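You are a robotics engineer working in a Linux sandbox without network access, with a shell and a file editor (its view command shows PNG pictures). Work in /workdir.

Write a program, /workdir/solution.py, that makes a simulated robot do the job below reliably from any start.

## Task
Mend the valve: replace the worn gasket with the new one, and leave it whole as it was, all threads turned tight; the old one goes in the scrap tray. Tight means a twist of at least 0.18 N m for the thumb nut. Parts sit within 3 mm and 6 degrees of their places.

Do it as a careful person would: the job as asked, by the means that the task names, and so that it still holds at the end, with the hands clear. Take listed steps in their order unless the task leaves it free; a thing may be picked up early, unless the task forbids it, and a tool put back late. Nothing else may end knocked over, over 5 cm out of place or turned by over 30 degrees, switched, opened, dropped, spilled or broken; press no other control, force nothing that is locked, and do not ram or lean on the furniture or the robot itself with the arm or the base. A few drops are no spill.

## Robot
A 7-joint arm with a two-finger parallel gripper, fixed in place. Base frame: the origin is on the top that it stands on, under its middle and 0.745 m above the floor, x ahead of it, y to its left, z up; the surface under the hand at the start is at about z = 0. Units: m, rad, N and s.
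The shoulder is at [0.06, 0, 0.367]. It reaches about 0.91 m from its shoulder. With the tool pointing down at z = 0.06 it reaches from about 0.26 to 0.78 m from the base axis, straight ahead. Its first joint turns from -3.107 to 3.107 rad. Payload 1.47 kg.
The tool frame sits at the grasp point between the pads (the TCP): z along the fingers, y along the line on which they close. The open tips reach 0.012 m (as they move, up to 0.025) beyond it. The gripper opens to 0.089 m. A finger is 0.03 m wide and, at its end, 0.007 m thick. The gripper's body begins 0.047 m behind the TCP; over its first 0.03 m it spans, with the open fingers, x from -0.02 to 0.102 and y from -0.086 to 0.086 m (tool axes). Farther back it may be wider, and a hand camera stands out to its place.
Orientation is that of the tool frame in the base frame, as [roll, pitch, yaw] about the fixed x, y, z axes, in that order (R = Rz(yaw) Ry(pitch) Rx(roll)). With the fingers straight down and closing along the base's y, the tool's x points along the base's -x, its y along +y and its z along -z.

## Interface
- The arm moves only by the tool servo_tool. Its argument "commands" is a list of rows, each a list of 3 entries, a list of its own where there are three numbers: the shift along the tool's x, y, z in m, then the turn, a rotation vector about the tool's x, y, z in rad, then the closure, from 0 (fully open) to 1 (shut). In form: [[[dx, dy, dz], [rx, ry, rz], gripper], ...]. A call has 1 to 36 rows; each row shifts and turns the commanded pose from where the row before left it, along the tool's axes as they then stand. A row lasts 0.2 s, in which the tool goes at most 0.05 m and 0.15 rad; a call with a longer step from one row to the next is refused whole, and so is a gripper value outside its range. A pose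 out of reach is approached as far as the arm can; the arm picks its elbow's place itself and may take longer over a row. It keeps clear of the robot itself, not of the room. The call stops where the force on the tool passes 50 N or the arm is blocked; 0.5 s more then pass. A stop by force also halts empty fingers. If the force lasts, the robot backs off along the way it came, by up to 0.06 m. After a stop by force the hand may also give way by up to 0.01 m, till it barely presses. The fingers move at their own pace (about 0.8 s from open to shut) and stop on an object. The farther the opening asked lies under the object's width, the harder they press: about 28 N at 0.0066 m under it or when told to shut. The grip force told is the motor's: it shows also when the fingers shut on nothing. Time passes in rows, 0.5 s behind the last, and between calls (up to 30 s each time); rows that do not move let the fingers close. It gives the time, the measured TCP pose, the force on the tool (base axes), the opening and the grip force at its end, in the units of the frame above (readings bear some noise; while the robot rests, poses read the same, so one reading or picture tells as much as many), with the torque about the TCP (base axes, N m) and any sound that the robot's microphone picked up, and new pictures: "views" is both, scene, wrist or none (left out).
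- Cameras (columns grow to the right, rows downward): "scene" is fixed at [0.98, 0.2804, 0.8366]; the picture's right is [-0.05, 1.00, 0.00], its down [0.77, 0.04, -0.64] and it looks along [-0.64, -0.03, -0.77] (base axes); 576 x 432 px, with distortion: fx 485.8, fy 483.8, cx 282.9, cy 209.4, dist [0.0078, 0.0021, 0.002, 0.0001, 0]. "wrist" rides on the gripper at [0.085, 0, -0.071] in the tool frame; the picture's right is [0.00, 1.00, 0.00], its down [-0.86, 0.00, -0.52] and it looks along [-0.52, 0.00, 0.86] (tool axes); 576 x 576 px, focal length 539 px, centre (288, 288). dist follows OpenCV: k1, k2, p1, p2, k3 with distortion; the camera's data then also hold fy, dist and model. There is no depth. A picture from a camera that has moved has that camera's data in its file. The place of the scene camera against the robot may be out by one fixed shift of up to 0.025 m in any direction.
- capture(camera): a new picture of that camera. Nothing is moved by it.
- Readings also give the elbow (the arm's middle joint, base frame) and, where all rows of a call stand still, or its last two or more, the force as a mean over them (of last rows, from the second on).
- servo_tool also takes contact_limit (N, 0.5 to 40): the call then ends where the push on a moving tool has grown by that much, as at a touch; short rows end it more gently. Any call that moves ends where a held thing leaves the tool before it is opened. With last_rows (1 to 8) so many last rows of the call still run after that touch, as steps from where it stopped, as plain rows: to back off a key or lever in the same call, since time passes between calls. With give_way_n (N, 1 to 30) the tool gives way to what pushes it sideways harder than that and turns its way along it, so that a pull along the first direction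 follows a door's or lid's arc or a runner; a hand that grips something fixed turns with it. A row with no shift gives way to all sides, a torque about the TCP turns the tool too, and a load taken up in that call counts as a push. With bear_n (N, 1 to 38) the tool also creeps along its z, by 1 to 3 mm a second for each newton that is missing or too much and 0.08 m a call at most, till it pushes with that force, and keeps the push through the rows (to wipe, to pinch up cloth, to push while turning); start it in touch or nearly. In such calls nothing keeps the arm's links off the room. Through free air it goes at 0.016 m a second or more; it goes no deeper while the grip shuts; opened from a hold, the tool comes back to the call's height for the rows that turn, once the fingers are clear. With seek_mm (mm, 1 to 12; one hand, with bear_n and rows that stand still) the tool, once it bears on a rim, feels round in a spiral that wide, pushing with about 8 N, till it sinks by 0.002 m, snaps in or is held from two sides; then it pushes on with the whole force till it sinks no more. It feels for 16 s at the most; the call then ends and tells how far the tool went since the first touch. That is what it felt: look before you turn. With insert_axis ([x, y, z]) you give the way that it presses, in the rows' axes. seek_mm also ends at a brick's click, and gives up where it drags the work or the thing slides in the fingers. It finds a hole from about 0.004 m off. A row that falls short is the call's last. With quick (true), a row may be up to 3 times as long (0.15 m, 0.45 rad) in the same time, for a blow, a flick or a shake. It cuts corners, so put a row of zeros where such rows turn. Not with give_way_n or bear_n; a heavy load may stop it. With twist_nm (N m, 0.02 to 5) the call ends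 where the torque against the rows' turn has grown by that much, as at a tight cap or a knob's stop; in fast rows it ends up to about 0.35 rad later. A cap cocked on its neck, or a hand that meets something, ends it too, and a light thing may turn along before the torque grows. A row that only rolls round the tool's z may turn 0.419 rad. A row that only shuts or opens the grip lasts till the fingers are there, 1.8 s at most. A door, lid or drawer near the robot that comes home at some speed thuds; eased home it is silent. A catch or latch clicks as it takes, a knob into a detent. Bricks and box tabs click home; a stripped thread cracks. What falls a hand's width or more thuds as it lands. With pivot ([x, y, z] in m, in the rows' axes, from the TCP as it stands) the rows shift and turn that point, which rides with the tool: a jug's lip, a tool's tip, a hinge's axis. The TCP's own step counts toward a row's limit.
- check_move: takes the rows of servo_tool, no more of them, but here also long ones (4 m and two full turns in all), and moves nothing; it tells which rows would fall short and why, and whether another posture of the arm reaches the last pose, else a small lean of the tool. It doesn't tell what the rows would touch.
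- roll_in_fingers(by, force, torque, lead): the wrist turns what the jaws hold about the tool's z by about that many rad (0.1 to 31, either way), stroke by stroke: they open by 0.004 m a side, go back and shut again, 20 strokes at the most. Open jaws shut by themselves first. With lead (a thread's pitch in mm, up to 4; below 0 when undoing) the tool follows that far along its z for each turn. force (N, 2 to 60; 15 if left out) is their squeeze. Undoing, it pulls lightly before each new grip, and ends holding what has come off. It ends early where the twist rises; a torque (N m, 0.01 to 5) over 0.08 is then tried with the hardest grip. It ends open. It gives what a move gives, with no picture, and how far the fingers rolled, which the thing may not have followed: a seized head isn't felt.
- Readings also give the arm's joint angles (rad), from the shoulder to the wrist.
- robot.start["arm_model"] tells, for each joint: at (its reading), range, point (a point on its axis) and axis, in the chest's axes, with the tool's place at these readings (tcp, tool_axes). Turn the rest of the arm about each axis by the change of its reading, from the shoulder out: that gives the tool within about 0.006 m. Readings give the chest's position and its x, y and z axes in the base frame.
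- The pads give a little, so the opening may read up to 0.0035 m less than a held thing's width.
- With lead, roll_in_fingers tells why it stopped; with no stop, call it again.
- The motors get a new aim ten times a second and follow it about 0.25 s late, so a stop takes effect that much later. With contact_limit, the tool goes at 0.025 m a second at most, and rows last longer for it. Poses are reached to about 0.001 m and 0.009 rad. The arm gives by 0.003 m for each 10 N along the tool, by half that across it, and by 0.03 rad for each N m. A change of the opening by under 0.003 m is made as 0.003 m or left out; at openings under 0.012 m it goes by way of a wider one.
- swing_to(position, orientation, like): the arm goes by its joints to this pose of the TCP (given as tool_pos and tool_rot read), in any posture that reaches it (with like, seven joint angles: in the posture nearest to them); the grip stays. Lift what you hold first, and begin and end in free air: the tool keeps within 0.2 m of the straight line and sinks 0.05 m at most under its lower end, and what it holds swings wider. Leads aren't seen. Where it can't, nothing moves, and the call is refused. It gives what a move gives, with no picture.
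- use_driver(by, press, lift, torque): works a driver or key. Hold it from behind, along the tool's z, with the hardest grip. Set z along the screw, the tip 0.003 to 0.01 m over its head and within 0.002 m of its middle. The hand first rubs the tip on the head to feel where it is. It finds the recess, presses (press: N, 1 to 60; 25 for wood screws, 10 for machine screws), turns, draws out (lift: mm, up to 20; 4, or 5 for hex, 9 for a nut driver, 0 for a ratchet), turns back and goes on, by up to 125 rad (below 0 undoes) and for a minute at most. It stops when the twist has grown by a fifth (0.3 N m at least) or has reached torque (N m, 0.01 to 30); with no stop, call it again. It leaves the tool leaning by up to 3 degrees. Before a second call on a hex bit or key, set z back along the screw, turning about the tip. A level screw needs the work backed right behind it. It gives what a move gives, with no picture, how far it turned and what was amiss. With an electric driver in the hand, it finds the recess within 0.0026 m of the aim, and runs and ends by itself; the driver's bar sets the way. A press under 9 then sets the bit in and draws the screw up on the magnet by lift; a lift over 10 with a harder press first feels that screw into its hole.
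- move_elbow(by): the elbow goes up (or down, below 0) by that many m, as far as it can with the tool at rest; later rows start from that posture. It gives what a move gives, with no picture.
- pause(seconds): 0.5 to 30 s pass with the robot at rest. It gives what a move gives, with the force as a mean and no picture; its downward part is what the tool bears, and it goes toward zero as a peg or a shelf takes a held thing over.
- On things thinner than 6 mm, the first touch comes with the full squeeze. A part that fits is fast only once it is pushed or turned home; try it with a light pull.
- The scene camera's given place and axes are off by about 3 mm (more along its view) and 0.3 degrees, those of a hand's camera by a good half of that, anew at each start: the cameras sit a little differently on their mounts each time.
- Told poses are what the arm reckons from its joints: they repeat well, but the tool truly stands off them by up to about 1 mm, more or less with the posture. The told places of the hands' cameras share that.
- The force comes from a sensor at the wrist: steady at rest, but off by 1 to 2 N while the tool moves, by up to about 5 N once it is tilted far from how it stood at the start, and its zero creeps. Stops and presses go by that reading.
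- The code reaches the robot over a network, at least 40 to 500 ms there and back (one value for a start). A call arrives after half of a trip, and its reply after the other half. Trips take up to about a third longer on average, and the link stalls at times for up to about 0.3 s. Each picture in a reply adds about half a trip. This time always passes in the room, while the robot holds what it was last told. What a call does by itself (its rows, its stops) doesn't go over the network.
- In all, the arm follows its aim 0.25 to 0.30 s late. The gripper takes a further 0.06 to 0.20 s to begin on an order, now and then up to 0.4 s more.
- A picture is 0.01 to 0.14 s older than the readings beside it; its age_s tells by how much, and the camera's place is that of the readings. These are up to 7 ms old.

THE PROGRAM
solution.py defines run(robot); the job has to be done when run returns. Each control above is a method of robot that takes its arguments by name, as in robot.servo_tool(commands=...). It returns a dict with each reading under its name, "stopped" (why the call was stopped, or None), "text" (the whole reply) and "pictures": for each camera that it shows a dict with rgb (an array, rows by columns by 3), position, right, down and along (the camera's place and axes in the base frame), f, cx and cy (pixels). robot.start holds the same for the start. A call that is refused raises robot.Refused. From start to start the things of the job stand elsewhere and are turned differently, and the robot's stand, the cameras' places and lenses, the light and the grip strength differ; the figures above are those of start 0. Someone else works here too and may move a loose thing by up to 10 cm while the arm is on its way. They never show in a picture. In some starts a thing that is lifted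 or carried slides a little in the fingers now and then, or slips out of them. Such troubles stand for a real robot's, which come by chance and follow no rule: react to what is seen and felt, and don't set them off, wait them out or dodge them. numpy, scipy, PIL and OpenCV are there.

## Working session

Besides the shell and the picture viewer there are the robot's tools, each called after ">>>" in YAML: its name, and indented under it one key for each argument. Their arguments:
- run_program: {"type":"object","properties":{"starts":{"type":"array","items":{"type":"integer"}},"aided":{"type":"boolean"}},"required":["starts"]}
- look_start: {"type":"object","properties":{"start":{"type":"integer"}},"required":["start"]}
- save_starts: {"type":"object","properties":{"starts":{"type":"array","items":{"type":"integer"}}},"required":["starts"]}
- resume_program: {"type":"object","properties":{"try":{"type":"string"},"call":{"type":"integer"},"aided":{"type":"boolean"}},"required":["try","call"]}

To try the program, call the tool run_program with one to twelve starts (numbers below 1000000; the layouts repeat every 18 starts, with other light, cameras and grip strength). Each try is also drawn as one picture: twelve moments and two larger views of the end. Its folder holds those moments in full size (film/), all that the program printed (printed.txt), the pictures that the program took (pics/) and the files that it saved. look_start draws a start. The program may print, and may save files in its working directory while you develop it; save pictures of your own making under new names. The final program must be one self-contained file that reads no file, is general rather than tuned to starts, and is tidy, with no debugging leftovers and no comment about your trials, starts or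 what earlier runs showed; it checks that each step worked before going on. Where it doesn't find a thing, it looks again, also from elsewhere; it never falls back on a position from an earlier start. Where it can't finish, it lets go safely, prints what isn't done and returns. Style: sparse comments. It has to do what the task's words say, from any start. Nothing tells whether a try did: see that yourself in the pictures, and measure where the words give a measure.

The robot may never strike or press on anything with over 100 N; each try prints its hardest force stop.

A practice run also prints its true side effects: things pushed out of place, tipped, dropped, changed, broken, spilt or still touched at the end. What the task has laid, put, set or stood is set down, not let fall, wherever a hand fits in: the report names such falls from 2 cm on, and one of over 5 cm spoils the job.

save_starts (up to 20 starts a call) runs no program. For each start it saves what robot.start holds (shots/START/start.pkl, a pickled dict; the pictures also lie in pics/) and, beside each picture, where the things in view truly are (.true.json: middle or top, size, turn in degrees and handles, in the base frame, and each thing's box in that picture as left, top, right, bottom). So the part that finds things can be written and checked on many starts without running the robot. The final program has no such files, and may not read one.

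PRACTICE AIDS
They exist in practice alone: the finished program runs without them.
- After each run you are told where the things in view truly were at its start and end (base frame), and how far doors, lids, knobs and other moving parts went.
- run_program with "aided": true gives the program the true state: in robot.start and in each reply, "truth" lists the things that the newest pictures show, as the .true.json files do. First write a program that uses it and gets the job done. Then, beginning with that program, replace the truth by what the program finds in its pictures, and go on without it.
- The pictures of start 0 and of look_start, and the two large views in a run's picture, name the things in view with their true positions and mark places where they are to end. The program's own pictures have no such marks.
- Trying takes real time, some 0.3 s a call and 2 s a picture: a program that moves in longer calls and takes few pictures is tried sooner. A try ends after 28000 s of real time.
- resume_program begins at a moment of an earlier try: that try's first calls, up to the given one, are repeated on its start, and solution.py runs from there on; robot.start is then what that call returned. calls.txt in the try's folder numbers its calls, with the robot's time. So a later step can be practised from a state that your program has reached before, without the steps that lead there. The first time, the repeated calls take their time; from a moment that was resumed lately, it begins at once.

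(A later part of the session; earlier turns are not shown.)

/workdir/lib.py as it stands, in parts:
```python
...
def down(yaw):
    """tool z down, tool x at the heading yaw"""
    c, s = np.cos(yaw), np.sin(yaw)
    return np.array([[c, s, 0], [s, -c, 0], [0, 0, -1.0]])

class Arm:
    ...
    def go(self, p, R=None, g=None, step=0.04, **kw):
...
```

>>> run_program:
  starts: [8]
  aided: true

```text
start 8: the program ran to its end; ended at 11 s after 10 calls; force stops 0; side effects: none; picture: runs/003_start8/film.png
truly, at the start (base frame, m): new gasket middle [0.463, -0.026, 0.005], turned 171.0 degrees; valve lid middle [0.3, 0.099, 0.1], turned 0.0 degrees; thumb nut middle [0.3, 0.161, 0.095], turned 0.0 degrees; thumb nut middle [0.234, 0.047, 0.096], turned 0.0 degrees; thumb nut middle [0.366, 0.047, 0.096], turned 0.0 degrees; valve handle middle [0.3, 0.085, 0.145], turned 0.0 degrees; valve scrap top [0.665, 0.15, 0.004], turned 0.0 degrees; leaflet middle [0.421, 0.4, 0.133], turned -14.0 degrees
truly, at the end (base frame, m): new gasket middle [0.463, -0.026, 0.005], turned 171.0 degrees; valve lid middle [0.3, 0.099, 0.1], turned 0.0 degrees; thumb nut middle [0.3, 0.161, 0.095], turned 0.0 degrees; thumb nut middle [0.234, 0.047, 0.096], turned 0.0 degrees; thumb nut middle [0.366, 0.047, 0.096], turned 0.0 degrees; valve handle middle [0.3, 0.085, 0.145], turned 0.0 degrees; valve scrap top [0.665, 0.15, 0.004], turned 0.0 degrees; leaflet middle [0.421, 0.4, 0.133], turned -14.0 degrees; scrap tray middle [0.665, 0.15, 0.011], turned 0.0 degrees
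 'yaw': 0.0, 'tilt': 0, 'foot_top_z': [0.086, 0.105]}, {'name': 'valve handle', 'centre': [0.3, 0.085, 0.145], 'size': [0.084, 0.03, 0.035], 'yaw': 0.0, 'tilt': 0, 'foot_top_z': [0.128, 0.163]}, {'name': 'valve scrap', 'top': [0.665, 0.15, 0.004], 'size': [0.144, 0.134], 'yaw': 0.0}, {'name': 'leaflet', 'centre': [0.421, 0.4, 0.133], 'size': [0.42, 0.193, 0.265], 'yaw': -14.0, 'tilt': 0, 'foot_top_z': [0.0, 0.265]}]
[0.37713129 0.22405223 0.31958403]
time_s: 2.3
tool_pos: [0.3773, 0.2235, 0.3194]
tool_rot: [-3.138, -1.255, 1.321]
force: [0.7, 0.2, -0.3]
wrist_torque: [0.02, 0.02, 0.06]
gripper_width: 0.0889
grip_force: 0.0
joint angles: [1.283, -0.871, -1.044, 2.861, 1.262, 0.367, -2.274]
elbow: [0.0451, -0.2121, 0.5762]
chest position: [0.0, -0.0001, 0.3671]
chest axes: [[1.0, 0.0, 0.0], [0.0, 1.0, 0.0], [0.0, 0.0, 1.0]]
[0.30647121 0.35400665 0.23718403]
time_s: 4.9
tool_pos: [0.306, 0.3538, 0.2371]
tool_rot: [3.13, -1.248, 1.339]
force: [0.4, 0.3, -0.4]
wrist_torque: [0.03, 0.0, 0.03]
gripper_width: 0.0889
grip_force: 0.0
joint angles: [2.318, -1.574, -1.742, 2.951, 0.243, -0.841, -1.836]
elbow: [0.2972, -0.1802, 0.3569]
chest position: [0.0, -0.0001, 0.3671]
chest axes: [[1.0, 0.0001, 0.0], [-0.0001, 1.0, 0.0], [0.0, 0.0, 1.0]]
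[0.50053035 0.30562227 0.23718403]
time_s: 7.0
tool_pos: [0.501, 0.3057, 0.2376]
tool_rot: [-3.134, -1.252, 1.318]
force: [0.8, 0.2, -0.4]
wrist_torque: [0.02, 0.02, 0.08]
gripper_width: 0.0889
grip_force: 0.1
joint angles: [2.131, -1.333, -1.738, 2.48, 0.281, -0.12, -1.796]
elbow: [0.2561, -0.215, 0.428]
chest position: [0.0, -0.0001, 0.3671]
chest axes: [[1.0, -0.0001, 0.0], [0.0001, 1.0, 0.0], [0.0, 0.0, 1.0]]
[0.48432159 0.24061246 0.18038403]
time_s: 8.5
tool_pos: [0.4842, 0.2407, 0.1807]
tool_rot: [3.136, -1.248, 1.328]
force: [1.0, 0.3, -0.2]
wrist_torque: [0.0, 0.04, 0.12]
gripper_width: 0.0889
grip_force: 0.1
joint angles: [1.93, -1.395, -1.881, 2.546, 0.188, -0.01, -1.918]
elbow: [0.2089, -0.255, 0.4029]
chest position: [0.0, -0.0001, 0.3671]
chest axes: [[1.0, -0.0001, 0.0], [0.0001, 1.0, 0.0], [0.0, 0.0, 1.0]]
[0.29026244 0.28899684 0.18038403]
time_s: 10.4
tool_pos: [0.2894, 0.2892, 0.1809]
tool_rot: [3.138, -1.248, 1.332]
force: [0.8, 0.1, -0.2]
wrist_torque: [0.01, 0.03, 0.09]
gripper_width: 0.0889
grip_force: 0.0
joint angles: [1.909, -1.628, -2.065, 3.07, 0.126, -0.616, -2.114]
elbow: [0.1998, -0.2589, 0.3251]
chest position: [0.0, -0.0001, 0.3671]
chest axes: [[1.0, 0.0, 0.0], [0.0, 1.0, 0.0], [0.0, 0.0, 1.0]]
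```

```bash
cd /workdir; ls -R runs/003_start8; cat runs/003_start8/calls.txt; cat > mont.py <<'EOF'
import sys
from PIL import Image
out=sys.argv[1]; cols=int(sys.argv[2]); sc=float(sys.argv[3]); fs=sys.argv[4:]
ims=[Image.open(f).convert('RGB') for f in fs]
w=max(i.width for i in ims); h=max(i.height for i in ims)
W,H=int(w*sc),int(h*sc)
im=Image.new('RGB',(W*cols,H*((len(ims)+cols-1)//cols)))
for k,i in enumerate(ims): im.paste(i.resize((int(i.width*sc),int(i.height*sc)),Image.LANCZOS),((k%cols)*W,(k//cols)*H))
im.save(out)
EOF
python3 mont.py pics/m.png 2 1.5 $(ls runs/003_start8/pics/*wrist.png | tail -4)
```

```text
runs/003_start8:
calls.txt
film
film.png
pics
printed.txt
solution.py

runs/003_start8/film:
00_0s.png
01_0s.png
02_5s.png
03_5s.png
04_5s.png
05_5s.png
06_10s.png
07_10s.png
08_10s.png
09_10s.png
10_11s.png
11_11s.png

runs/003_start8/pics:
000_scene.json
000_scene.png
000_wrist.json
000_wrist.png
002_wrist.json
002_wrist.png
004_wrist.json
004_wrist.png
007_wrist.json
007_wrist.png
009_wrist.json
009_wrist.png
012_wrist.json
012_wrist.png
1 2.3 s swing_to
2 2.5 s capture
3 4.9 s swing_to
4 5.1 s capture
5 7.0 s swing_to
6 7.2 s capture
7 8.5 s swing_to
8 8.7 s capture
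9 10.4 s swing_to
10 10.6 s capture
```

View /workdir/pics/m.png

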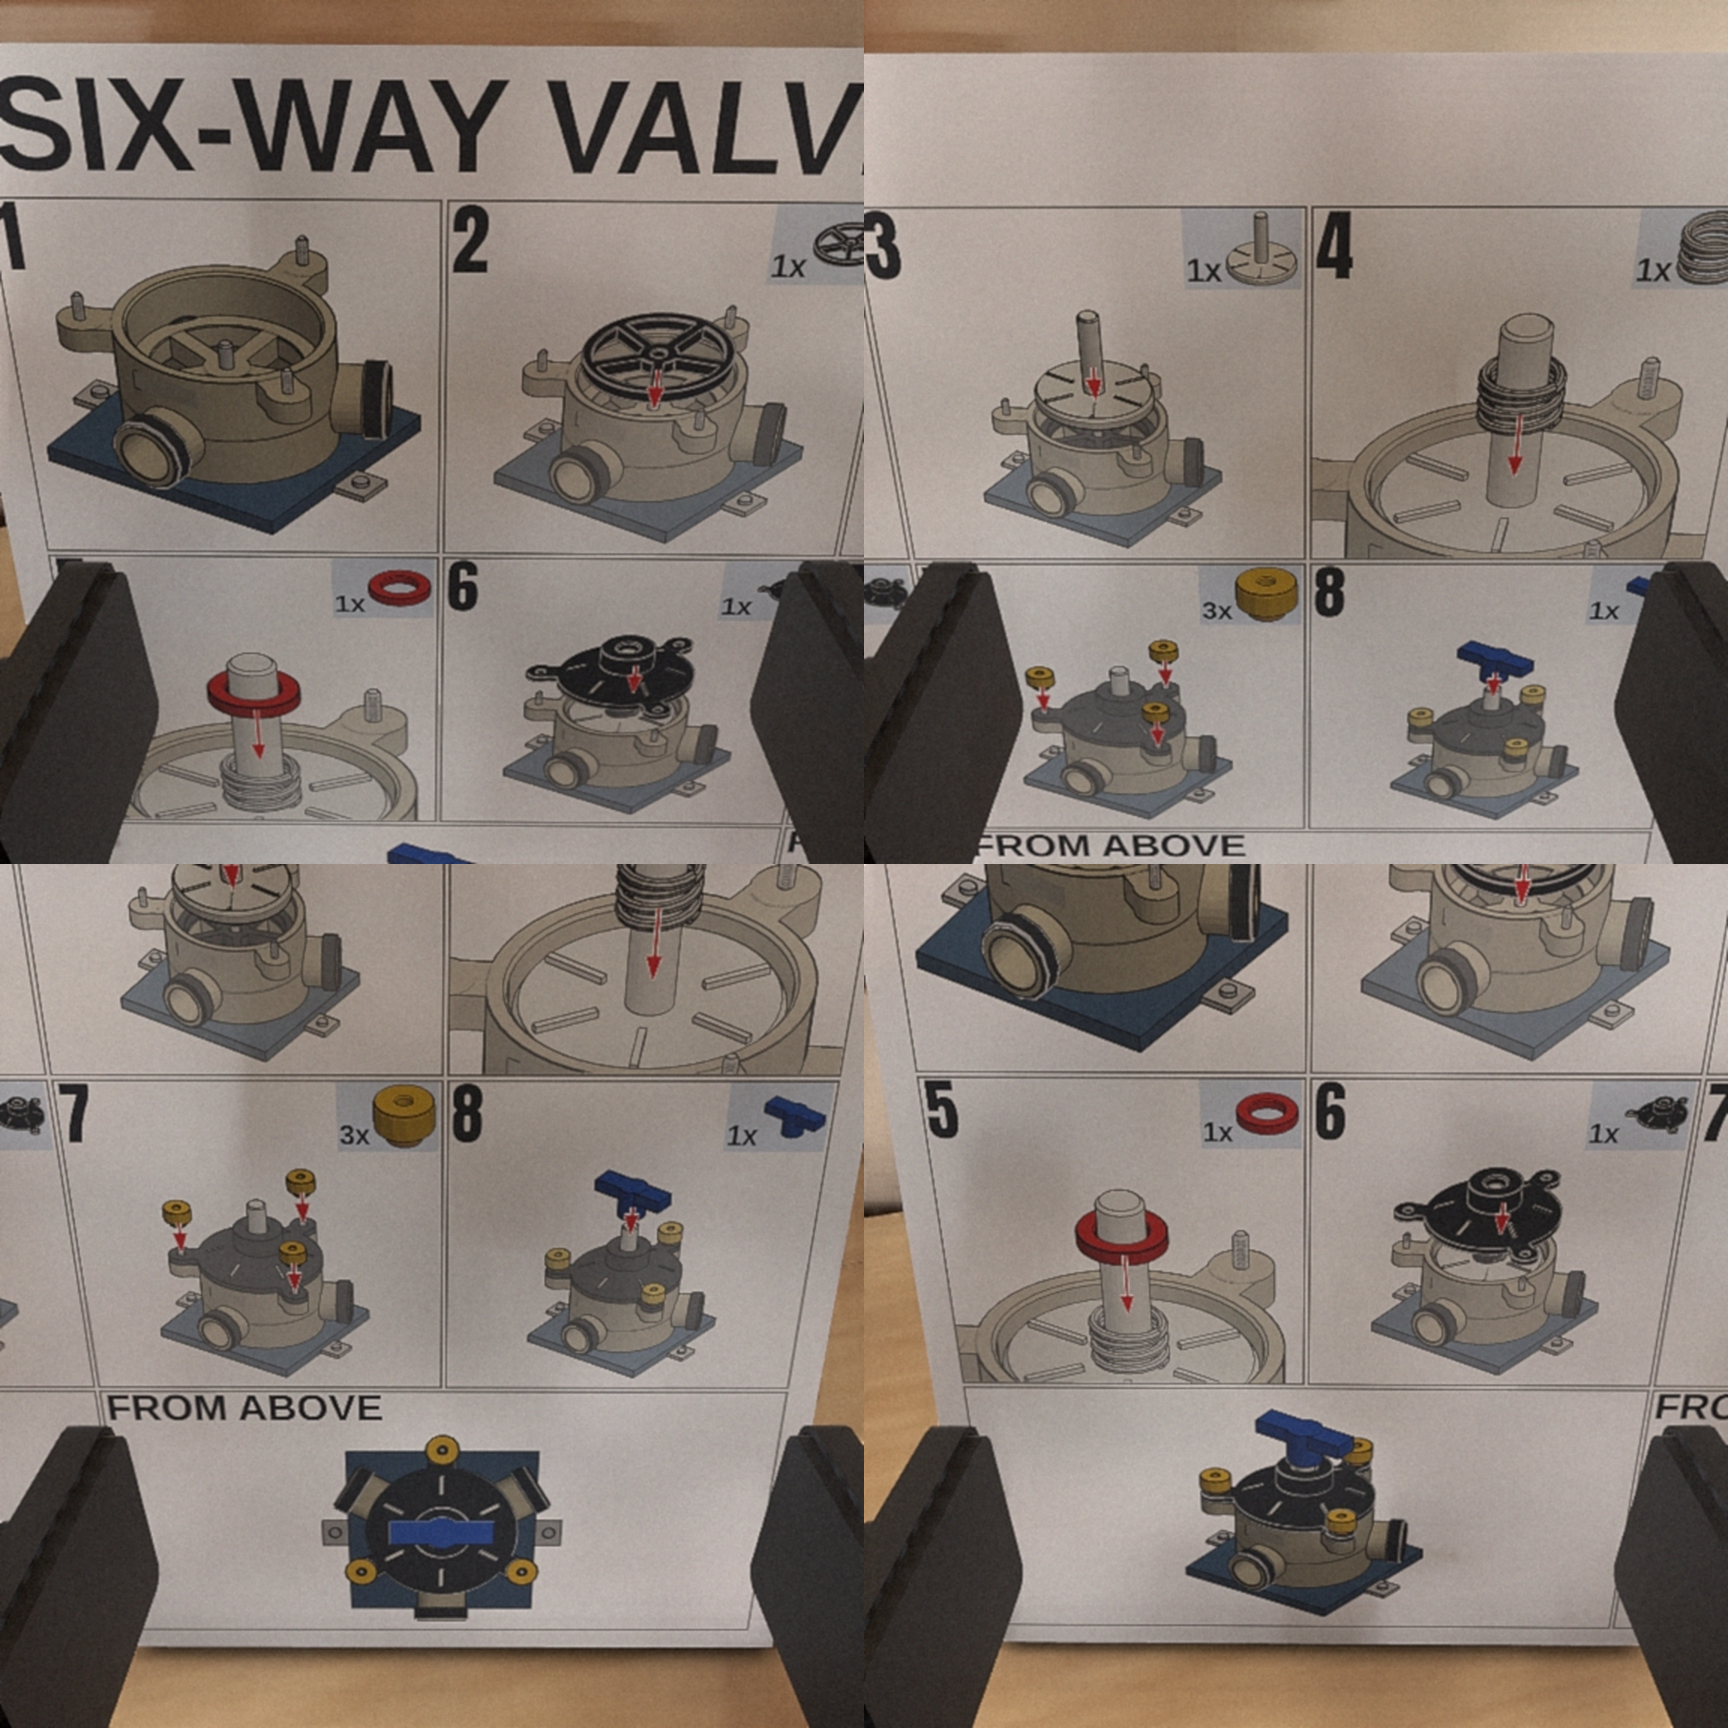

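```bash
cd /workdir; cat >> lib.py <<'EOF'

CAM = np.array([0.085, 0, -0.071])
ALONG = np.array([-0.517, 0, 0.856])
def view(A, tgt, yaw, d, tilt=0.0):
    """tool x at heading yaw; tilt>0 makes the camera look more steeply down"""
    R = down(yaw) @ Rot.from_rotvec([0, tilt, 0]).as_matrix()
    p = np.array(tgt) - R @ (CAM + ALONG * d)
    return p, R
EOF
cat > t1.py <<'EOF'
def run(robot):
    A = Arm(robot)
    T = {t['name']: t for t in robot.start['truth']}
    C = np.array(T['valve handle']['centre']); C[2] = 0.1
    G = np.array(T['new gasket']['centre'])
    for tgt, yaw, d, tilt in [(C, np.pi, 0.25, 0.54), (C, np.pi, 0.25, 0), (C, np.pi*0.6, 0.23, -0.4), (G, np.pi, 0.17, 0.54), (G, np.pi, 0.17, 0), (G, np.pi*0.75, 0.2, -0.3)]:
        p, R = view(A, tgt, yaw, d, tilt)
        print(p)
        if tgt is G and A.p[2] > 0.12: A.go([p[0], p[1], 0.25])
        A.go(p, R)
        print(A.last['text'])
        robot.capture(camera='wrist')
EOF
cat lib.py t1.py > solution.py
```

```text
(no output)
```

>>> run_program:
  starts: [15]
  aided: true

```text
start 15: the program ran to its end; ended at 19 s after 14 calls; force stops 0; side effects: none; picture: runs/004_start15/film.png
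truly, at the start (base frame, m): new gasket middle [0.687, -0.006, 0.005], turned -159.0 degrees; valve lid middle [0.5, 0.099, 0.1], turned 0.0 degrees; thumb nut middle [0.5, 0.161, 0.095], turned 0.0 degrees; thumb nut middle [0.434, 0.047, 0.096], turned 0.0 degrees; thumb nut middle [0.566, 0.047, 0.096], turned 0.0 degrees; valve handle middle [0.5, 0.085, 0.145], turned 0.0 degrees; valve scrap top [0.865, 0.15, 0.004], turned 0.0 degrees
truly, at the end (base frame, m): new gasket middle [0.687, -0.006, 0.005], turned -159.0 degrees; valve lid middle [0.5, 0.099, 0.1], turned 0.0 degrees; thumb nut middle [0.5, 0.161, 0.095], turned 0.0 degrees; thumb nut middle [0.434, 0.047, 0.096], turned 0.0 degrees; thumb nut middle [0.566, 0.047, 0.096], turned 0.0 degrees; valve handle middle [0.5, 0.085, 0.145], turned 0.0 degrees; valve scrap top [0.865, 0.15, 0.004], turned 0.0 degrees; scrap tray middle [0.865, 0.15, 0.011], turned 0.0 degrees; leaflet middle [0.632, 0.429, 0.133], turned 6.0 degrees
elbow: [0.094, 0.2918, 0.412]
joints allow a turn about the tool's z of: [0.524, -6.109]
chest position: [-0.0001, -0.0001, 0.3669]
chest axes: [[1.0, 0.0, 0.0], [0.0, 1.0, 0.0], [0.0, 0.0, 1.0]]
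[0.47520041 0.16132529 0.20273798]
time_s: 8.1
tool_pos: [0.4633, 0.1159, 0.2255]
tool_rot: [-3.082, 0.162, 2.628]
force: [0.0, 0.1, -0.4]
wrist_torque: [0.0, -0.02, 0.01]
gripper_width: 0.0888
grip_force: 0.0
joint angles: [-1.489, -1.946, 1.161, 2.309, 1.541, 1.953, 3.065]
elbow: [0.0851, 0.2831, 0.2789]
out of reach, approached as far as the arm can: row 5 (row 5: joint 7 at its end (1 is at the shoulder); short by 0.008 m and 0.122 rad)
joints allow a turn about the tool's z of: [0.0, -6.109]
chest position: [-0.0001, -0.0001, 0.3669]
chest axes: [[1.0, 0.0, 0.0], [0.0, 1.0, 0.0], [0.0, 0.0, 1.0]]
[ 0.72283464 -0.006       0.0704023 ]
time_s: 13.8
tool_pos: [0.7059, 0.0015, 0.1366]
tool_rot: [-3.074, -0.277, 2.935]
force: [0.1, 0.1, -0.1]
wrist_torque: [-0.03, 0.01, 0.0]
gripper_width: 0.0888
grip_force: 0.0
joint angles: [-2.829, -1.541, 1.522, 0.576, 1.508, 1.894, 3.058]
elbow: [0.3551, 0.0399, 0.3782]
out of reach, approached as far as the arm can: row 5 (row 5: joint 7 at its end (1 is at the shoulder); short by 0.016 m and 0.07 rad)
joints allow a turn about the tool's z of: [0.0, -6.283]
chest position: [-0.0001, -0.0001, 0.3669]
chest axes: [[1.0, 0.0, 0.0], [0.0, 1.0, 0.0], [0.0, 0.0, 1.0]]
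[ 0.68411 -0.006    0.07952]
time_s: 17.0
tool_pos: [0.684, -0.0068, 0.0799]
tool_rot: [-3.138, 0.0, -3.14]
force: [0.0, 0.3, -0.1]
wrist_torque: [-0.04, 0.0, 0.01]
gripper_width: 0.0888
grip_force: 0.0
joint angles: [-2.334, -1.73, 1.503, 1.433, 1.735, 1.614, 2.525]
elbow: [0.2979, 0.1728, 0.3241]
joints allow a turn about the tool's z of: [0.524, -5.585]
chest position: [-0.0001, -0.0001, 0.3669]
chest axes: [[1.0, 0.0, 0.0], [0.0, 1.0, 0.0], [0.0, 0.0, 1.0]]
[0.65363211 0.02736789 0.09528714]
time_s: 19.2
tool_pos: [0.6623, 0.0173, 0.0899]
tool_rot: [-3.119, 0.206, 2.588]
force: [-0.1, 0.1, -0.1]
wrist_torque: [-0.03, -0.02, 0.0]
gripper_width: 0.0888
grip_force: 0.1
joint angles: [-2.054, -1.648, 1.637, 1.721, 1.651, 1.309, 3.06]
elbow: [0.242, 0.234, 0.3411]
out of reach, approached as far as the arm can: row 5 (row 5: joint 7 at its end (1 is at the shoulder); short by 0.006 m and 0.105 rad)
joints allow a turn about the tool's z of: [0.0, -6.109]
chest position: [-0.0001, -0.0001, 0.3669]
chest axes: [[1.0, 0.0001, 0.0], [-0.0001, 1.0, 0.0], [0.0, 0.0, 1.0]]
```

```bash
cd /workdir; d=$(ls -d runs/* | tail -1); python3 mont.py pics/m.png 3 1.1 $(ls $d/pics/*wrist.png | tail -6)
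```

```text
(no output)
```

View /workdir/pics/m.png

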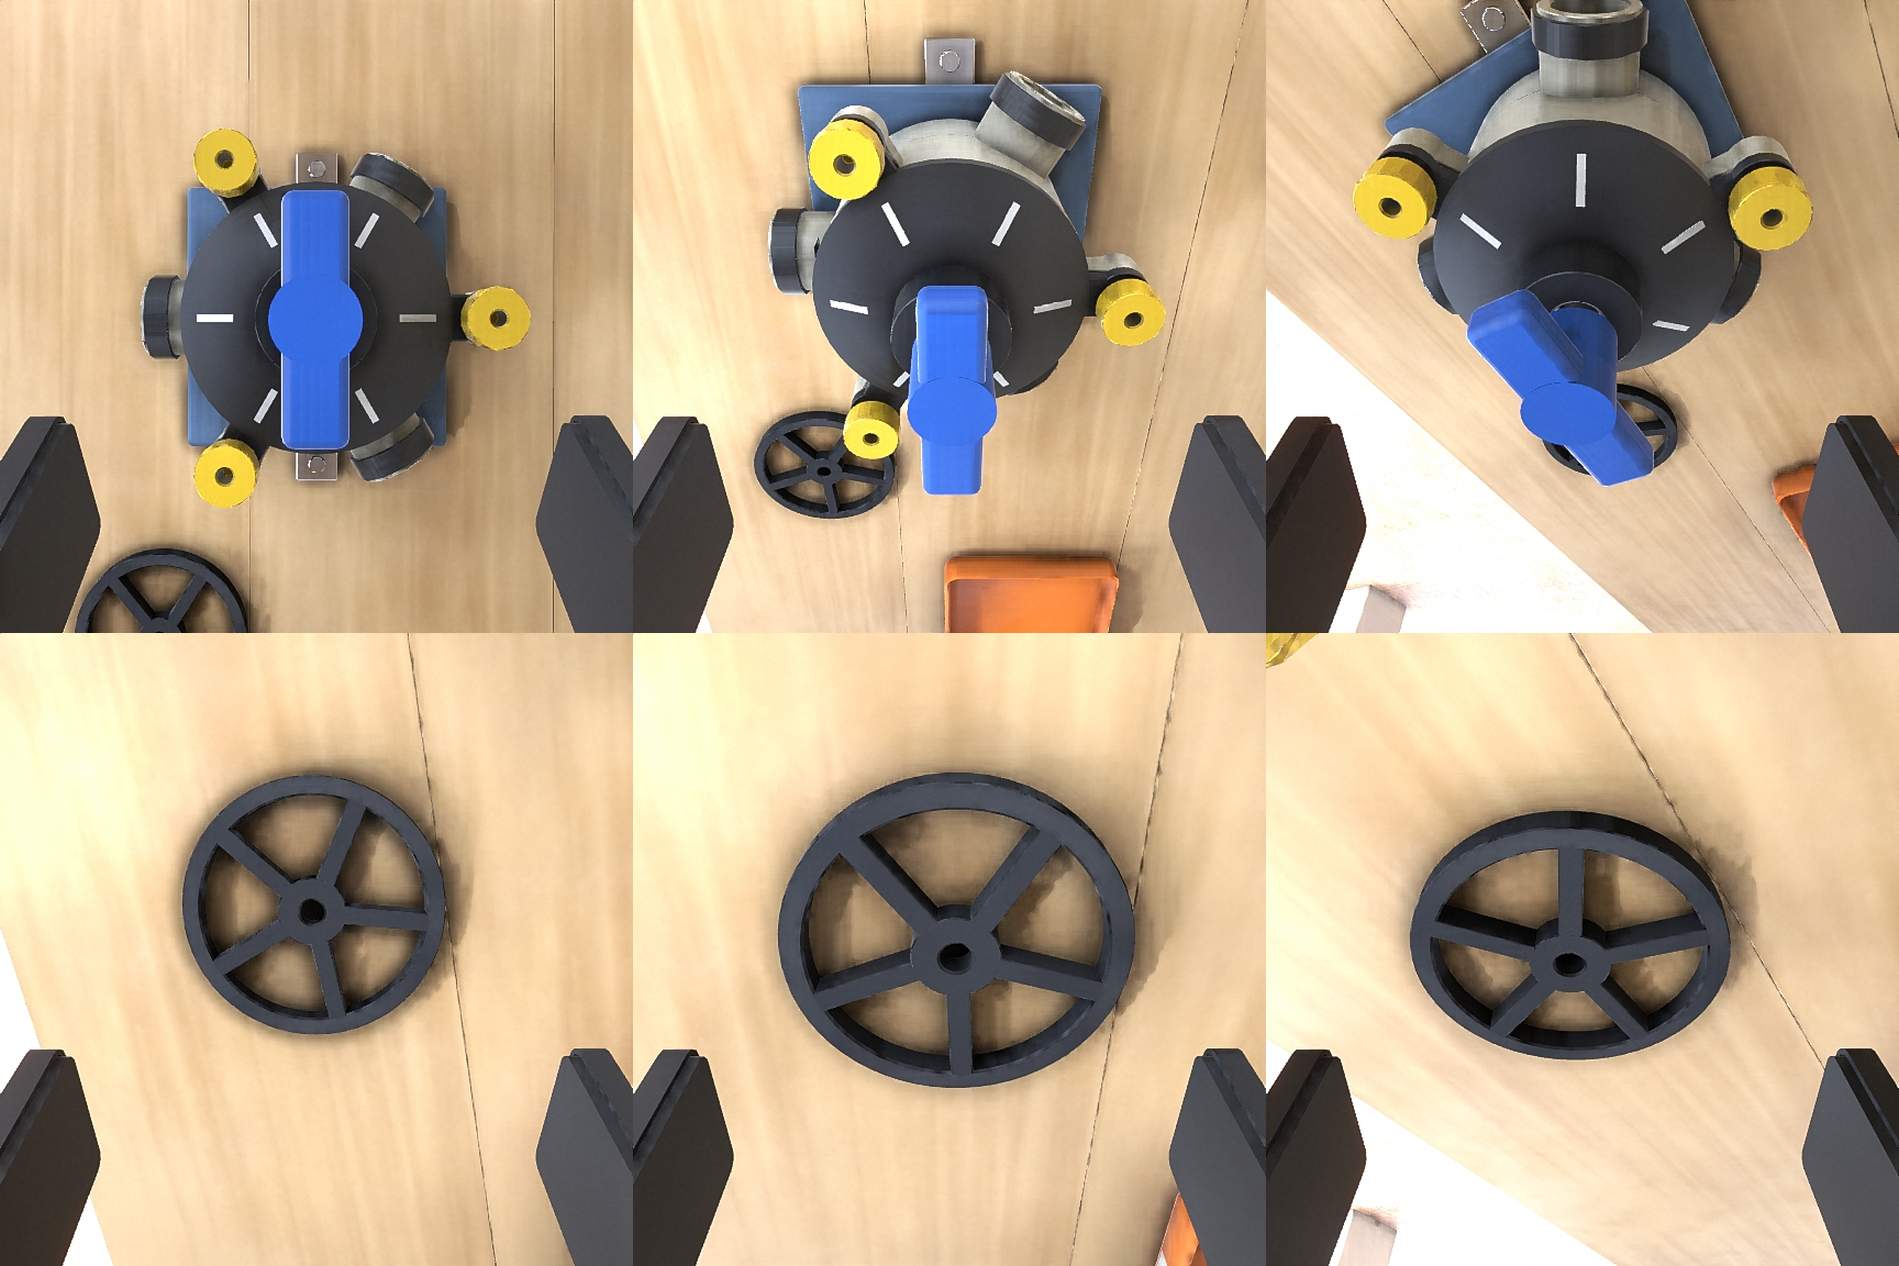

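```bash
cd /workdir; cat >> lib.py <<'EOF'

def brief(o, tag=''):
    extra = [l for l in o['text'].split('\n') if not l.startswith(('time_s', 'tool_', 'force:', 'wrist_t', 'gripper_w', 'grip_f', 'joint a', 'elbow', 'chest', 'joints allow', 'truth'))]
    print(tag, o['time_s'], o['tool_pos'], o['tool_rot'], 'F', o['force'], 'T', o['wrist_torque'], 'w', o['gripper_width'], o['grip_force'], o['stopped'] or '', ' | '.join(extra))
def clos(w): return float(np.clip(1 - w / 0.0888, 0, 1))
def grip(A, g, **kw):
    A.g = g
    A.last = A.r.servo_tool(commands=[[[0, 0, 0], [0, 0, 0], g]], **kw)
    return A.last
def truth(A, cam='wrist'):
    o = A.r.capture(camera=cam)
    for t in o['truth']:
        if 'centre' in t: print('   ', t['name'], t['centre'], t['size'], t['yaw'], t['tilt'], t['foot_top_z'])
    return o
def swing(A, p, R):
    az = np.arctan2(p[1], p[0]); yaw = np.arctan2(R[1, 0], R[0, 0])
    q7 = (az - yaw + np.pi) % (2 * np.pi) - np.pi
    A.last = A.r.swing_to(position=list(p), orientation=list(Rot.from_matrix(R).as_euler('xyz')), like=[az, 0, 0, 1.9, 0, 1.2, q7])
    return A.last
EOF
cat > t1.py <<'EOF'
def run(robot):
    A = Arm(robot)
    C = np.array([0.5, 0.085, 0])
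    Z = np.array([0, 0, 1.0])
    R = down(0)
    o = swing(A, C + 0.3 * Z, R); print(o['text'])
    brief(A.go(C + 0.25 * Z, R, clos(0.05)), 'above')
    brief(A.go(C + 0.25 * Z, R), 'again')
    truth(A)
    brief(A.go(C + 0.17 * Z, R), 'at')
    truth(A)
    brief(grip(A, 1.0), 'grip')
    truth(A)
    for k in range(8):
        brief(A.go(A.p + 0.004 * Z, R), 'pull')
    brief(A.go(C + 0.25 * Z, R), 'up')
    truth(A)
    P = np.array([0.36, -0.14, 0])
    brief(A.go(P + 0.25 * Z, R))
    brief(A.go(P + 0.06 * Z, R))
    brief(A.go(P + 0.03 * Z, R, contact_limit=4), 'down')
    brief(grip(A, clos(0.05)))
    brief(A.go(P + 0.25 * Z, R))
    truth(A)
    N = C + [0, 0.076, 0]
    brief(A.go(N + 0.25 * Z, R, clos(0.04)))
    truth(A)
    brief(A.go(N + 0.118 * Z, R))
    truth(A)
    A.last = robot.roll_in_fingers(by=-6.28, force=30, torque=0.6, lead=-1.0); print(A.last['text'])
    truth(A)
EOF
cat lib.py t1.py > solution.py
```

```text
(no output)
```

>>> run_program:
  starts: [15]
  aided: true

```text
start 15: the program ran to its end; ended at 58 s after 30 calls; force stops 0; side effects: valve handle on the floor; picture: runs/005_start15/film.png
truly, at the start (base frame, m): new gasket middle [0.687, -0.006, 0.005], turned -159.0 degrees; valve lid middle [0.5, 0.099, 0.1], turned 0.0 degrees; thumb nut middle [0.5, 0.161, 0.095], turned 0.0 degrees; thumb nut middle [0.434, 0.047, 0.096], turned 0.0 degrees; thumb nut middle [0.566, 0.047, 0.096], turned 0.0 degrees; valve handle middle [0.5, 0.085, 0.145], turned 0.0 degrees; valve scrap top [0.865, 0.15, 0.004], turned 0.0 degrees
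truly, at the end (base frame, m): new gasket middle [0.687, -0.006, 0.005], turned -159.0 degrees; valve rotor middle [0.5, 0.085, 0.106], turned 0.0 degrees; valve lid middle [0.5, 0.099, 0.1], turned 0.0 degrees; thumb nut middle [0.5, 0.161, 0.096], turned -1.0 degrees; thumb nut middle [0.434, 0.047, 0.096], turned 0.0 degrees; thumb nut middle [0.566, 0.047, 0.096], turned 0.0 degrees; valve handle middle [0.345, -0.479, -0.73], turned 5.0 degrees; valve scrap top [0.865, 0.15, 0.004], turned 0.0 degrees; leaflet middle [0.632, 0.429, 0.133], turned 6.0 degrees; scrap tray middle [0.865, 0.15, 0.011], turned 0.0 degrees
 w 0.04 0.2  
    new gasket [0.687, -0.006, 0.005] [0.1, 0.095, 0.009] -159.0 0 [0.0, 0.009]
    valve rotor [0.5, 0.085, 0.106] [0.1, 0.1, 0.085] 0.0 0 [0.063, 0.148]
    valve lid [0.5, 0.099, 0.1] [0.156, 0.15, 0.04] 0.0 0 [0.08, 0.12]
    thumb nut [0.5, 0.161, 0.095] [0.026, 0.026, 0.019] 0.0 0 [0.086, 0.105]
    thumb nut [0.434, 0.047, 0.096] [0.026, 0.026, 0.019] 0.0 0 [0.086, 0.105]
    thumb nut [0.566, 0.047, 0.096] [0.026, 0.026, 0.019] 0.0 0 [0.086, 0.105]
    valve handle [0.345, -0.479, -0.73] [0.084, 0.03, 0.035] 5.0 106 [-0.749, -0.711]
    leaflet [0.632, 0.429, 0.133] [0.42, 0.193, 0.265] 6.0 0 [0.0, 0.265]
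    scrap tray [0.865, 0.15, 0.011] [0.15, 0.14, 0.022] 0.0 0 [0.0, 0.022]
 32.1 [0.5002, 0.1618, 0.1179] [-3.137, 0.0, -0.002] F [0.4, 0.1, -0.3] T [0.0, 0.05, 0.0] w 0.04 0.1  
    new gasket [0.687, -0.006, 0.005] [0.1, 0.095, 0.009] -159.0 0 [0.0, 0.009]
    valve lid [0.5, 0.099, 0.1] [0.156, 0.15, 0.04] 0.0 0 [0.08, 0.12]
    thumb nut [0.5, 0.161, 0.095] [0.026, 0.026, 0.019] 0.0 0 [0.086, 0.105]
    thumb nut [0.434, 0.047, 0.096] [0.026, 0.026, 0.019] 0.0 0 [0.086, 0.105]
    thumb nut [0.566, 0.047, 0.096] [0.026, 0.026, 0.019] 0.0 0 [0.086, 0.105]
    valve handle [0.345, -0.479, -0.73] [0.084, 0.03, 0.035] 5.0 106 [-0.749, -0.711]
    leaflet [0.632, 0.429, 0.133] [0.42, 0.193, 0.265] 6.0 0 [0.0, 0.265]
    scrap tray [0.865, 0.15, 0.011] [0.15, 0.14, 0.022] 0.0 0 [0.0, 0.022]
time_s: 57.4
tool_pos: [0.5002, 0.161, 0.1191]
tool_rot: [3.139, -0.004, 3.133]
force: [0.3, 0.2, -0.1]
mean force: [0.01, 0.23, -0.01]
wrist_torque: [-0.03, 0.05, 0.0]
gripper_width: 0.0388
grip_force: 0.0
joint angles: [-0.4, 0.496, 0.737, 2.22, -0.572, 0.623, -2.377]
elbow: [0.2327, -0.035, 0.606]
chest position: [-0.0001, -0.0001, 0.3669]
chest axes: [[1.0, 0.0, 0.0], [0.0, 1.0, 0.0], [0.0, 0.0, 1.0]]
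fingers rolled: -6.283
strokes: 3
    new gasket [0.687, -0.006, 0.005] [0.1, 0.095, 0.009] -159.0 0 [0.0, 0.009]
    valve lid [0.5, 0.099, 0.1] [0.156, 0.15, 0.04] 0.0 0 [0.08, 0.12]
    thumb nut [0.5, 0.161, 0.096] [0.026, 0.026, 0.019] -1.0 0 [0.087, 0.106]
    thumb nut [0.434, 0.047, 0.096] [0.026, 0.026, 0.019] 0.0 0 [0.086, 0.105]
    thumb nut [0.566, 0.047, 0.096] [0.026, 0.026, 0.019] 0.0 0 [0.086, 0.105]
    valve handle [0.345, -0.479, -0.73] [0.084, 0.03, 0.035] 5.0 106 [-0.749, -0.711]
    leaflet [0.632, 0.429, 0.133] [0.42, 0.193, 0.265] 6.0 0 [0.0, 0.265]
    scrap tray [0.865, 0.15, 0.011] [0.15, 0.14, 0.022] 0.0 0 [0.0, 0.022]
```

```bash
cd /workdir; d=$(ls -d runs/* | tail -1); cat $d/printed.txt | cut -c1-260 | grep -v -e 'gasket' -e leaflet; python3 mont.py pics/m.png 4 0.8 $(ls $d/pics/*wrist.png | tail -8)
```

```text
time_s: 3.4
tool_pos: [0.5006, 0.085, 0.2996]
tool_rot: [-3.14, 0.003, 0.005]
force: [0.2, -0.1, -0.2]
wrist_torque: [0.02, 0.04, -0.01]
gripper_width: 0.0888
grip_force: 0.0
joint angles: [0.009, -0.038, 0.178, 2.164, 0.01, 1.018, 0.178]
elbow: [0.0998, 0.0099, 0.662]
chest position: [-0.0001, -0.0001, 0.3669]
chest axes: [[1.0, 0.0, 0.0], [0.0, 1.0, 0.0], [0.0, 0.0, 1.0]]
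above 4.5 [0.4993, 0.0852, 0.2501] [3.138, -0.003, -0.005] F [0.1, 0.2, 0.0] T [-0.04, -0.01, 0.01] w 0.05 0.0  
again 5.3 [0.5002, 0.0844, 0.25] [-3.14, 0.004, 0.002] F [0.3, 0.2, -0.4] T [-0.03, 0.05, 0.0] w 0.05 0.1  
    valve lid [0.5, 0.099, 0.1] [0.156, 0.15, 0.04] 0.0 0 [0.08, 0.12]
    thumb nut [0.5, 0.161, 0.095] [0.026, 0.026, 0.019] 0.0 0 [0.086, 0.105]
    thumb nut [0.434, 0.047, 0.096] [0.026, 0.026, 0.019] 0.0 0 [0.086, 0.105]
    thumb nut [0.566, 0.047, 0.096] [0.026, 0.026, 0.019] 0.0 0 [0.086, 0.105]
    valve handle [0.5, 0.085, 0.145] [0.084, 0.03, 0.035] 0.0 0 [0.128, 0.163]
    scrap tray [0.865, 0.15, 0.011] [0.15, 0.14, 0.022] 0.0 0 [0.0, 0.022]
at 6.9 [0.5003, 0.086, 0.1697] [3.141, -0.004, 0.002] F [0.1, 0.2, -0.5] T [-0.03, 0.02, 0.03] w 0.05 0.1  
    valve lid [0.5, 0.099, 0.1] [0.156, 0.15, 0.04] 0.0 0 [0.08, 0.12]
    thumb nut [0.5, 0.161, 0.095] [0.026, 0.026, 0.019] 0.0 0 [0.086, 0.105]
    thumb nut [0.434, 0.047, 0.096] [0.026, 0.026, 0.019] 0.0 0 [0.086, 0.105]
    thumb nut [0.566, 0.047, 0.096] [0.026, 0.026, 0.019] 0.0 0 [0.086, 0.105]
    valve handle [0.5, 0.085, 0.145] [0.084, 0.03, 0.035] 0.0 0 [0.128, 0.163]
    scrap tray [0.865, 0.15, 0.011] [0.15, 0.14, 0.022] 0.0 0 [0.0, 0.022]
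grip 8.5 [0.5, 0.0856, 0.1699] [3.141, -0.004, 0.0] F [-0.4, -0.7, 0.0] T [0.0, 0.0, 0.01] w 0.03 27.9  mean force: [-0.11, -0.28, -0.19]
    valve lid [0.5, 0.099, 0.1] [0.156, 0.15, 0.04] 0.0 0 [0.08, 0.12]
    thumb nut [0.5, 0.161, 0.095] [0.026, 0.026, 0.019] 0.0 0 [0.086, 0.105]
    thumb nut [0.434, 0.047, 0.096] [0.026, 0.026, 0.019] 0.0 0 [0.086, 0.105]
    thumb nut [0.566, 0.047, 0.096] [0.026, 0.026, 0.019] 0.0 0 [0.086, 0.105]
    valve handle [0.5, 0.085, 0.145] [0.084, 0.03, 0.035] 0.0 0 [0.128, 0.163]
    scrap tray [0.865, 0.15, 0.011] [0.15, 0.14, 0.022] 0.0 0 [0.0, 0.022]
pull 9.6 [0.4991, 0.0856, 0.1703] [3.141, -0.002, 0.002] F [0.9, 0.4, -8.7] T [0.02, 0.04, 0.0] w 0.03 28.1  
pull 11.3 [0.5002, 0.0854, 0.1781] [-3.14, -0.002, 0.002] F [0.5, 0.1, -0.5] T [0.0, 0.02, 0.0] w 0.03 27.8  heard: pop
pull 13.0 [0.4997, 0.0853, 0.1821] [-3.14, -0.002, -0.009] F [0.2, 0.4, -1.0] T [-0.01, -0.07, -0.01] w 0.03 27.9  
pull 13.9 [0.5001, 0.0855, 0.1863] [3.14, 0.009, 0.0] F [0.6, 0.2, -0.5] T [-0.01, -0.01, -0.01] w 0.03 28.2  
pull 14.8 [0.5, 0.0854, 0.1901] [-3.14, -0.004, 0.002] F [-0.1, 0.1, -0.6] T [-0.01, -0.02, -0.01] w 0.03 27.7  
pull 15.7 [0.4999, 0.0853, 0.1942] [-3.14, -0.002, 0.002] F [-0.1, 0.1, -0.3] T [-0.01, -0.01, -0.01] w 0.03 27.7  
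pull 16.6 [0.4999, 0.0854, 0.1983] [3.134, 0.002, 0.0] F [0.0, 0.0, -0.5] T [0.0, 0.01, -0.01] w 0.03 27.7  
pull 17.4 [0.5002, 0.0853, 0.2022] [-3.14, -0.004, 0.002] F [0.2, 0.3, -0.5] T [-0.04, 0.03, 0.0] w 0.03 28.1  
up 18.5 [0.4998, 0.0854, 0.2497] [3.142, 0.002, 0.0] F [0.1, -0.4, -0.6] T [0.06, 0.03, -0.01] w 0.03 27.7  
    valve rotor [0.5, 0.085, 0.106] [0.1, 0.1, 0.085] 0.0 0 [0.063, 0.148]
    valve lid [0.5, 0.099, 0.1] [0.156, 0.15, 0.04] 0.0 0 [0.08, 0.12]
    thumb nut [0.5, 0.161, 0.095] [0.026, 0.026, 0.019] 0.0 0 [0.086, 0.105]
    thumb nut [0.434, 0.047, 0.096] [0.026, 0.026, 0.019] 0.0 0 [0.086, 0.105]
    thumb nut [0.566, 0.047, 0.096] [0.026, 0.026, 0.019] 0.0 0 [0.086, 0.105]
    valve handle [0.5, 0.085, 0.225] [0.084, 0.03, 0.035] 0.0 1 [0.207, 0.244]
    scrap tray [0.865, 0.15, 0.011] [0.15, 0.14, 0.022] 0.0 0 [0.0, 0.022]
 20.9 [0.3596, -0.1398, 0.2501] [-3.14, 0.002, 0.0] F [0.0, 0.5, -0.5] T [-0.07, 0.01, -0.01] w 0.03 28.2  
 22.6 [0.3599, -0.1398, 0.06] [3.142, 0.002, 0.0] F [0.0, -0.1, -0.5] T [0.01, -0.01, 0.0] w 0.03 27.8  
STOP stopped in row 1: the force on the tool changed by as much as was asked; the commanded pose now lies on the row's line, as far along as the tool got
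down 24.3 [0.3607, -0.1401, 0.042] [3.142, 0.002, 0.0] F [0.2, 0.0, 0.3] T [-0.01, -0.01, -0.01] w 0.03 28.1 stopped in row 1: the force on the tool changed by as much as was asked; the commanded pose now lies on the row's line, as far along as the tool got st
 25.6 [0.3607, -0.1402, 0.042] [3.142, 0.002, 0.0] F [0.3, -0.6, -0.2] T [-0.01, 0.03, -0.01] w 0.05 0.1  mean force: [0.07, -0.29, -0.24]
 27.6 [0.3588, -0.1407, 0.2505] [3.14, -0.002, 0.0] F [0.3, -0.4, -0.5] T [0.05, 0.02, -0.01] w 0.05 0.1  heard: thud
    valve lid [0.5, 0.099, 0.1] [0.156, 0.15, 0.04] 0.0 0 [0.08, 0.12]
    thumb nut [0.5, 0.161, 0.095] [0.026, 0.026, 0.019] 0.0 0 [0.086, 0.105]
    thumb nut [0.434, 0.047, 0.096] [0.026, 0.026, 0.019] 0.0 0 [0.086, 0.105]
    thumb nut [0.566, 0.047, 0.096] [0.026, 0.026, 0.019] 0.0 0 [0.086, 0.105]
    valve handle [0.345, -0.479, -0.73] [0.084, 0.03, 0.035] 5.0 106 [-0.749, -0.711]
 30.4 [0.501, 0.1612, 0.2504] [3.138, 0.0, 0.0] F [0.0, 0.3, 0.0] T [-0.04, 0.0, -0.01] w 0.04 0.2  
    valve rotor [0.5, 0.085, 0.106] [0.1, 0.1, 0.085] 0.0 0 [0.063, 0.148]
    valve lid [0.5, 0.099, 0.1] [0.156, 0.15, 0.04] 0.0 0 [0.08, 0.12]
    thumb nut [0.5, 0.161, 0.095] [0.026, 0.026, 0.019] 0.0 0 [0.086, 0.105]
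    thumb nut [0.434, 0.047, 0.096] [0.026, 0.026, 0.019] 0.0 0 [0.086, 0.105]
    thumb nut [0.566, 0.047, 0.096] [0.026, 0.026, 0.019] 0.0 0 [0.086, 0.105]
    valve handle [0.345, -0.479, -0.73] [0.084, 0.03, 0.035] 5.0 106 [-0.749, -0.711]
    scrap tray [0.865, 0.15, 0.011] [0.15, 0.14, 0.022] 0.0 0 [0.0, 0.022]
 32.1 [0.5002, 0.1618, 0.1179] [-3.137, 0.0, -0.002] F [0.4, 0.1, -0.3] T [0.0, 0.05, 0.0] w 0.04 0.1  
    valve lid [0.5, 0.099, 0.1] [0.156, 0.15, 0.04] 0.0 0 [0.08, 0.12]
    thumb nut [0.5, 0.161, 0.095] [0.026, 0.026, 0.019] 0.0 0 [0.086, 0.105]
    thumb nut [0.434, 0.047, 0.096] [0.026, 0.026, 0.019] 0.0 0 [0.086, 0.105]
    thumb nut [0.566, 0.047, 0.096] [0.026, 0.026, 0.019] 0.0 0 [0.086, 0.105]
    valve handle [0.345, -0.479, -0.73] [0.084, 0.03, 0.035] 5.0 106 [-0.749, -0.711]
    scrap tray [0.865, 0.15, 0.011] [0.15, 0.14, 0.022] 0.0 0 [0.0, 0.022]
time_s: 57.4
tool_pos: [0.5002, 0.161, 0.1191]
tool_rot: [3.139, -0.004, 3.133]
force: [0.3, 0.2, -0.1]
mean force: [0.01, 0.23, -0.01]
wrist_torque: [-0.03, 0.05, 0.0]
gripper_width: 0.0388
grip_force: 0.0
joint angles: [-0.4, 0.496, 0.737, 2.22, -0.572, 0.623, -2.377]
elbow: [0.2327, -0.035, 0.606]
chest position: [-0.0001, -0.0001, 0.3669]
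chest axes: [[1.0, 0.0, 0.0], [0.0, 1.0, 0.0], [0.0, 0.0, 1.0]]
fingers rolled: -6.283
strokes: 3
    valve lid [0.5, 0.099, 0.1] [0.156, 0.15, 0.04] 0.0 0 [0.08, 0.12]
    thumb nut [0.5, 0.161, 0.096] [0.026, 0.026, 0.019] -1.0 0 [0.087, 0.106]
    thumb nut [0.434, 0.047, 0.096] [0.026, 0.026, 0.019] 0.0 0 [0.086, 0.105]
    thumb nut [0.566, 0.047, 0.096] [0.026, 0.026, 0.019] 0.0 0 [0.086, 0.105]
    valve handle [0.345, -0.479, -0.73] [0.084, 0.03, 0.035] 5.0 106 [-0.749, -0.711]
    scrap tray [0.865, 0.15, 0.011] [0.15, 0.14, 0.022] 0.0 0 [0.0, 0.022]
```

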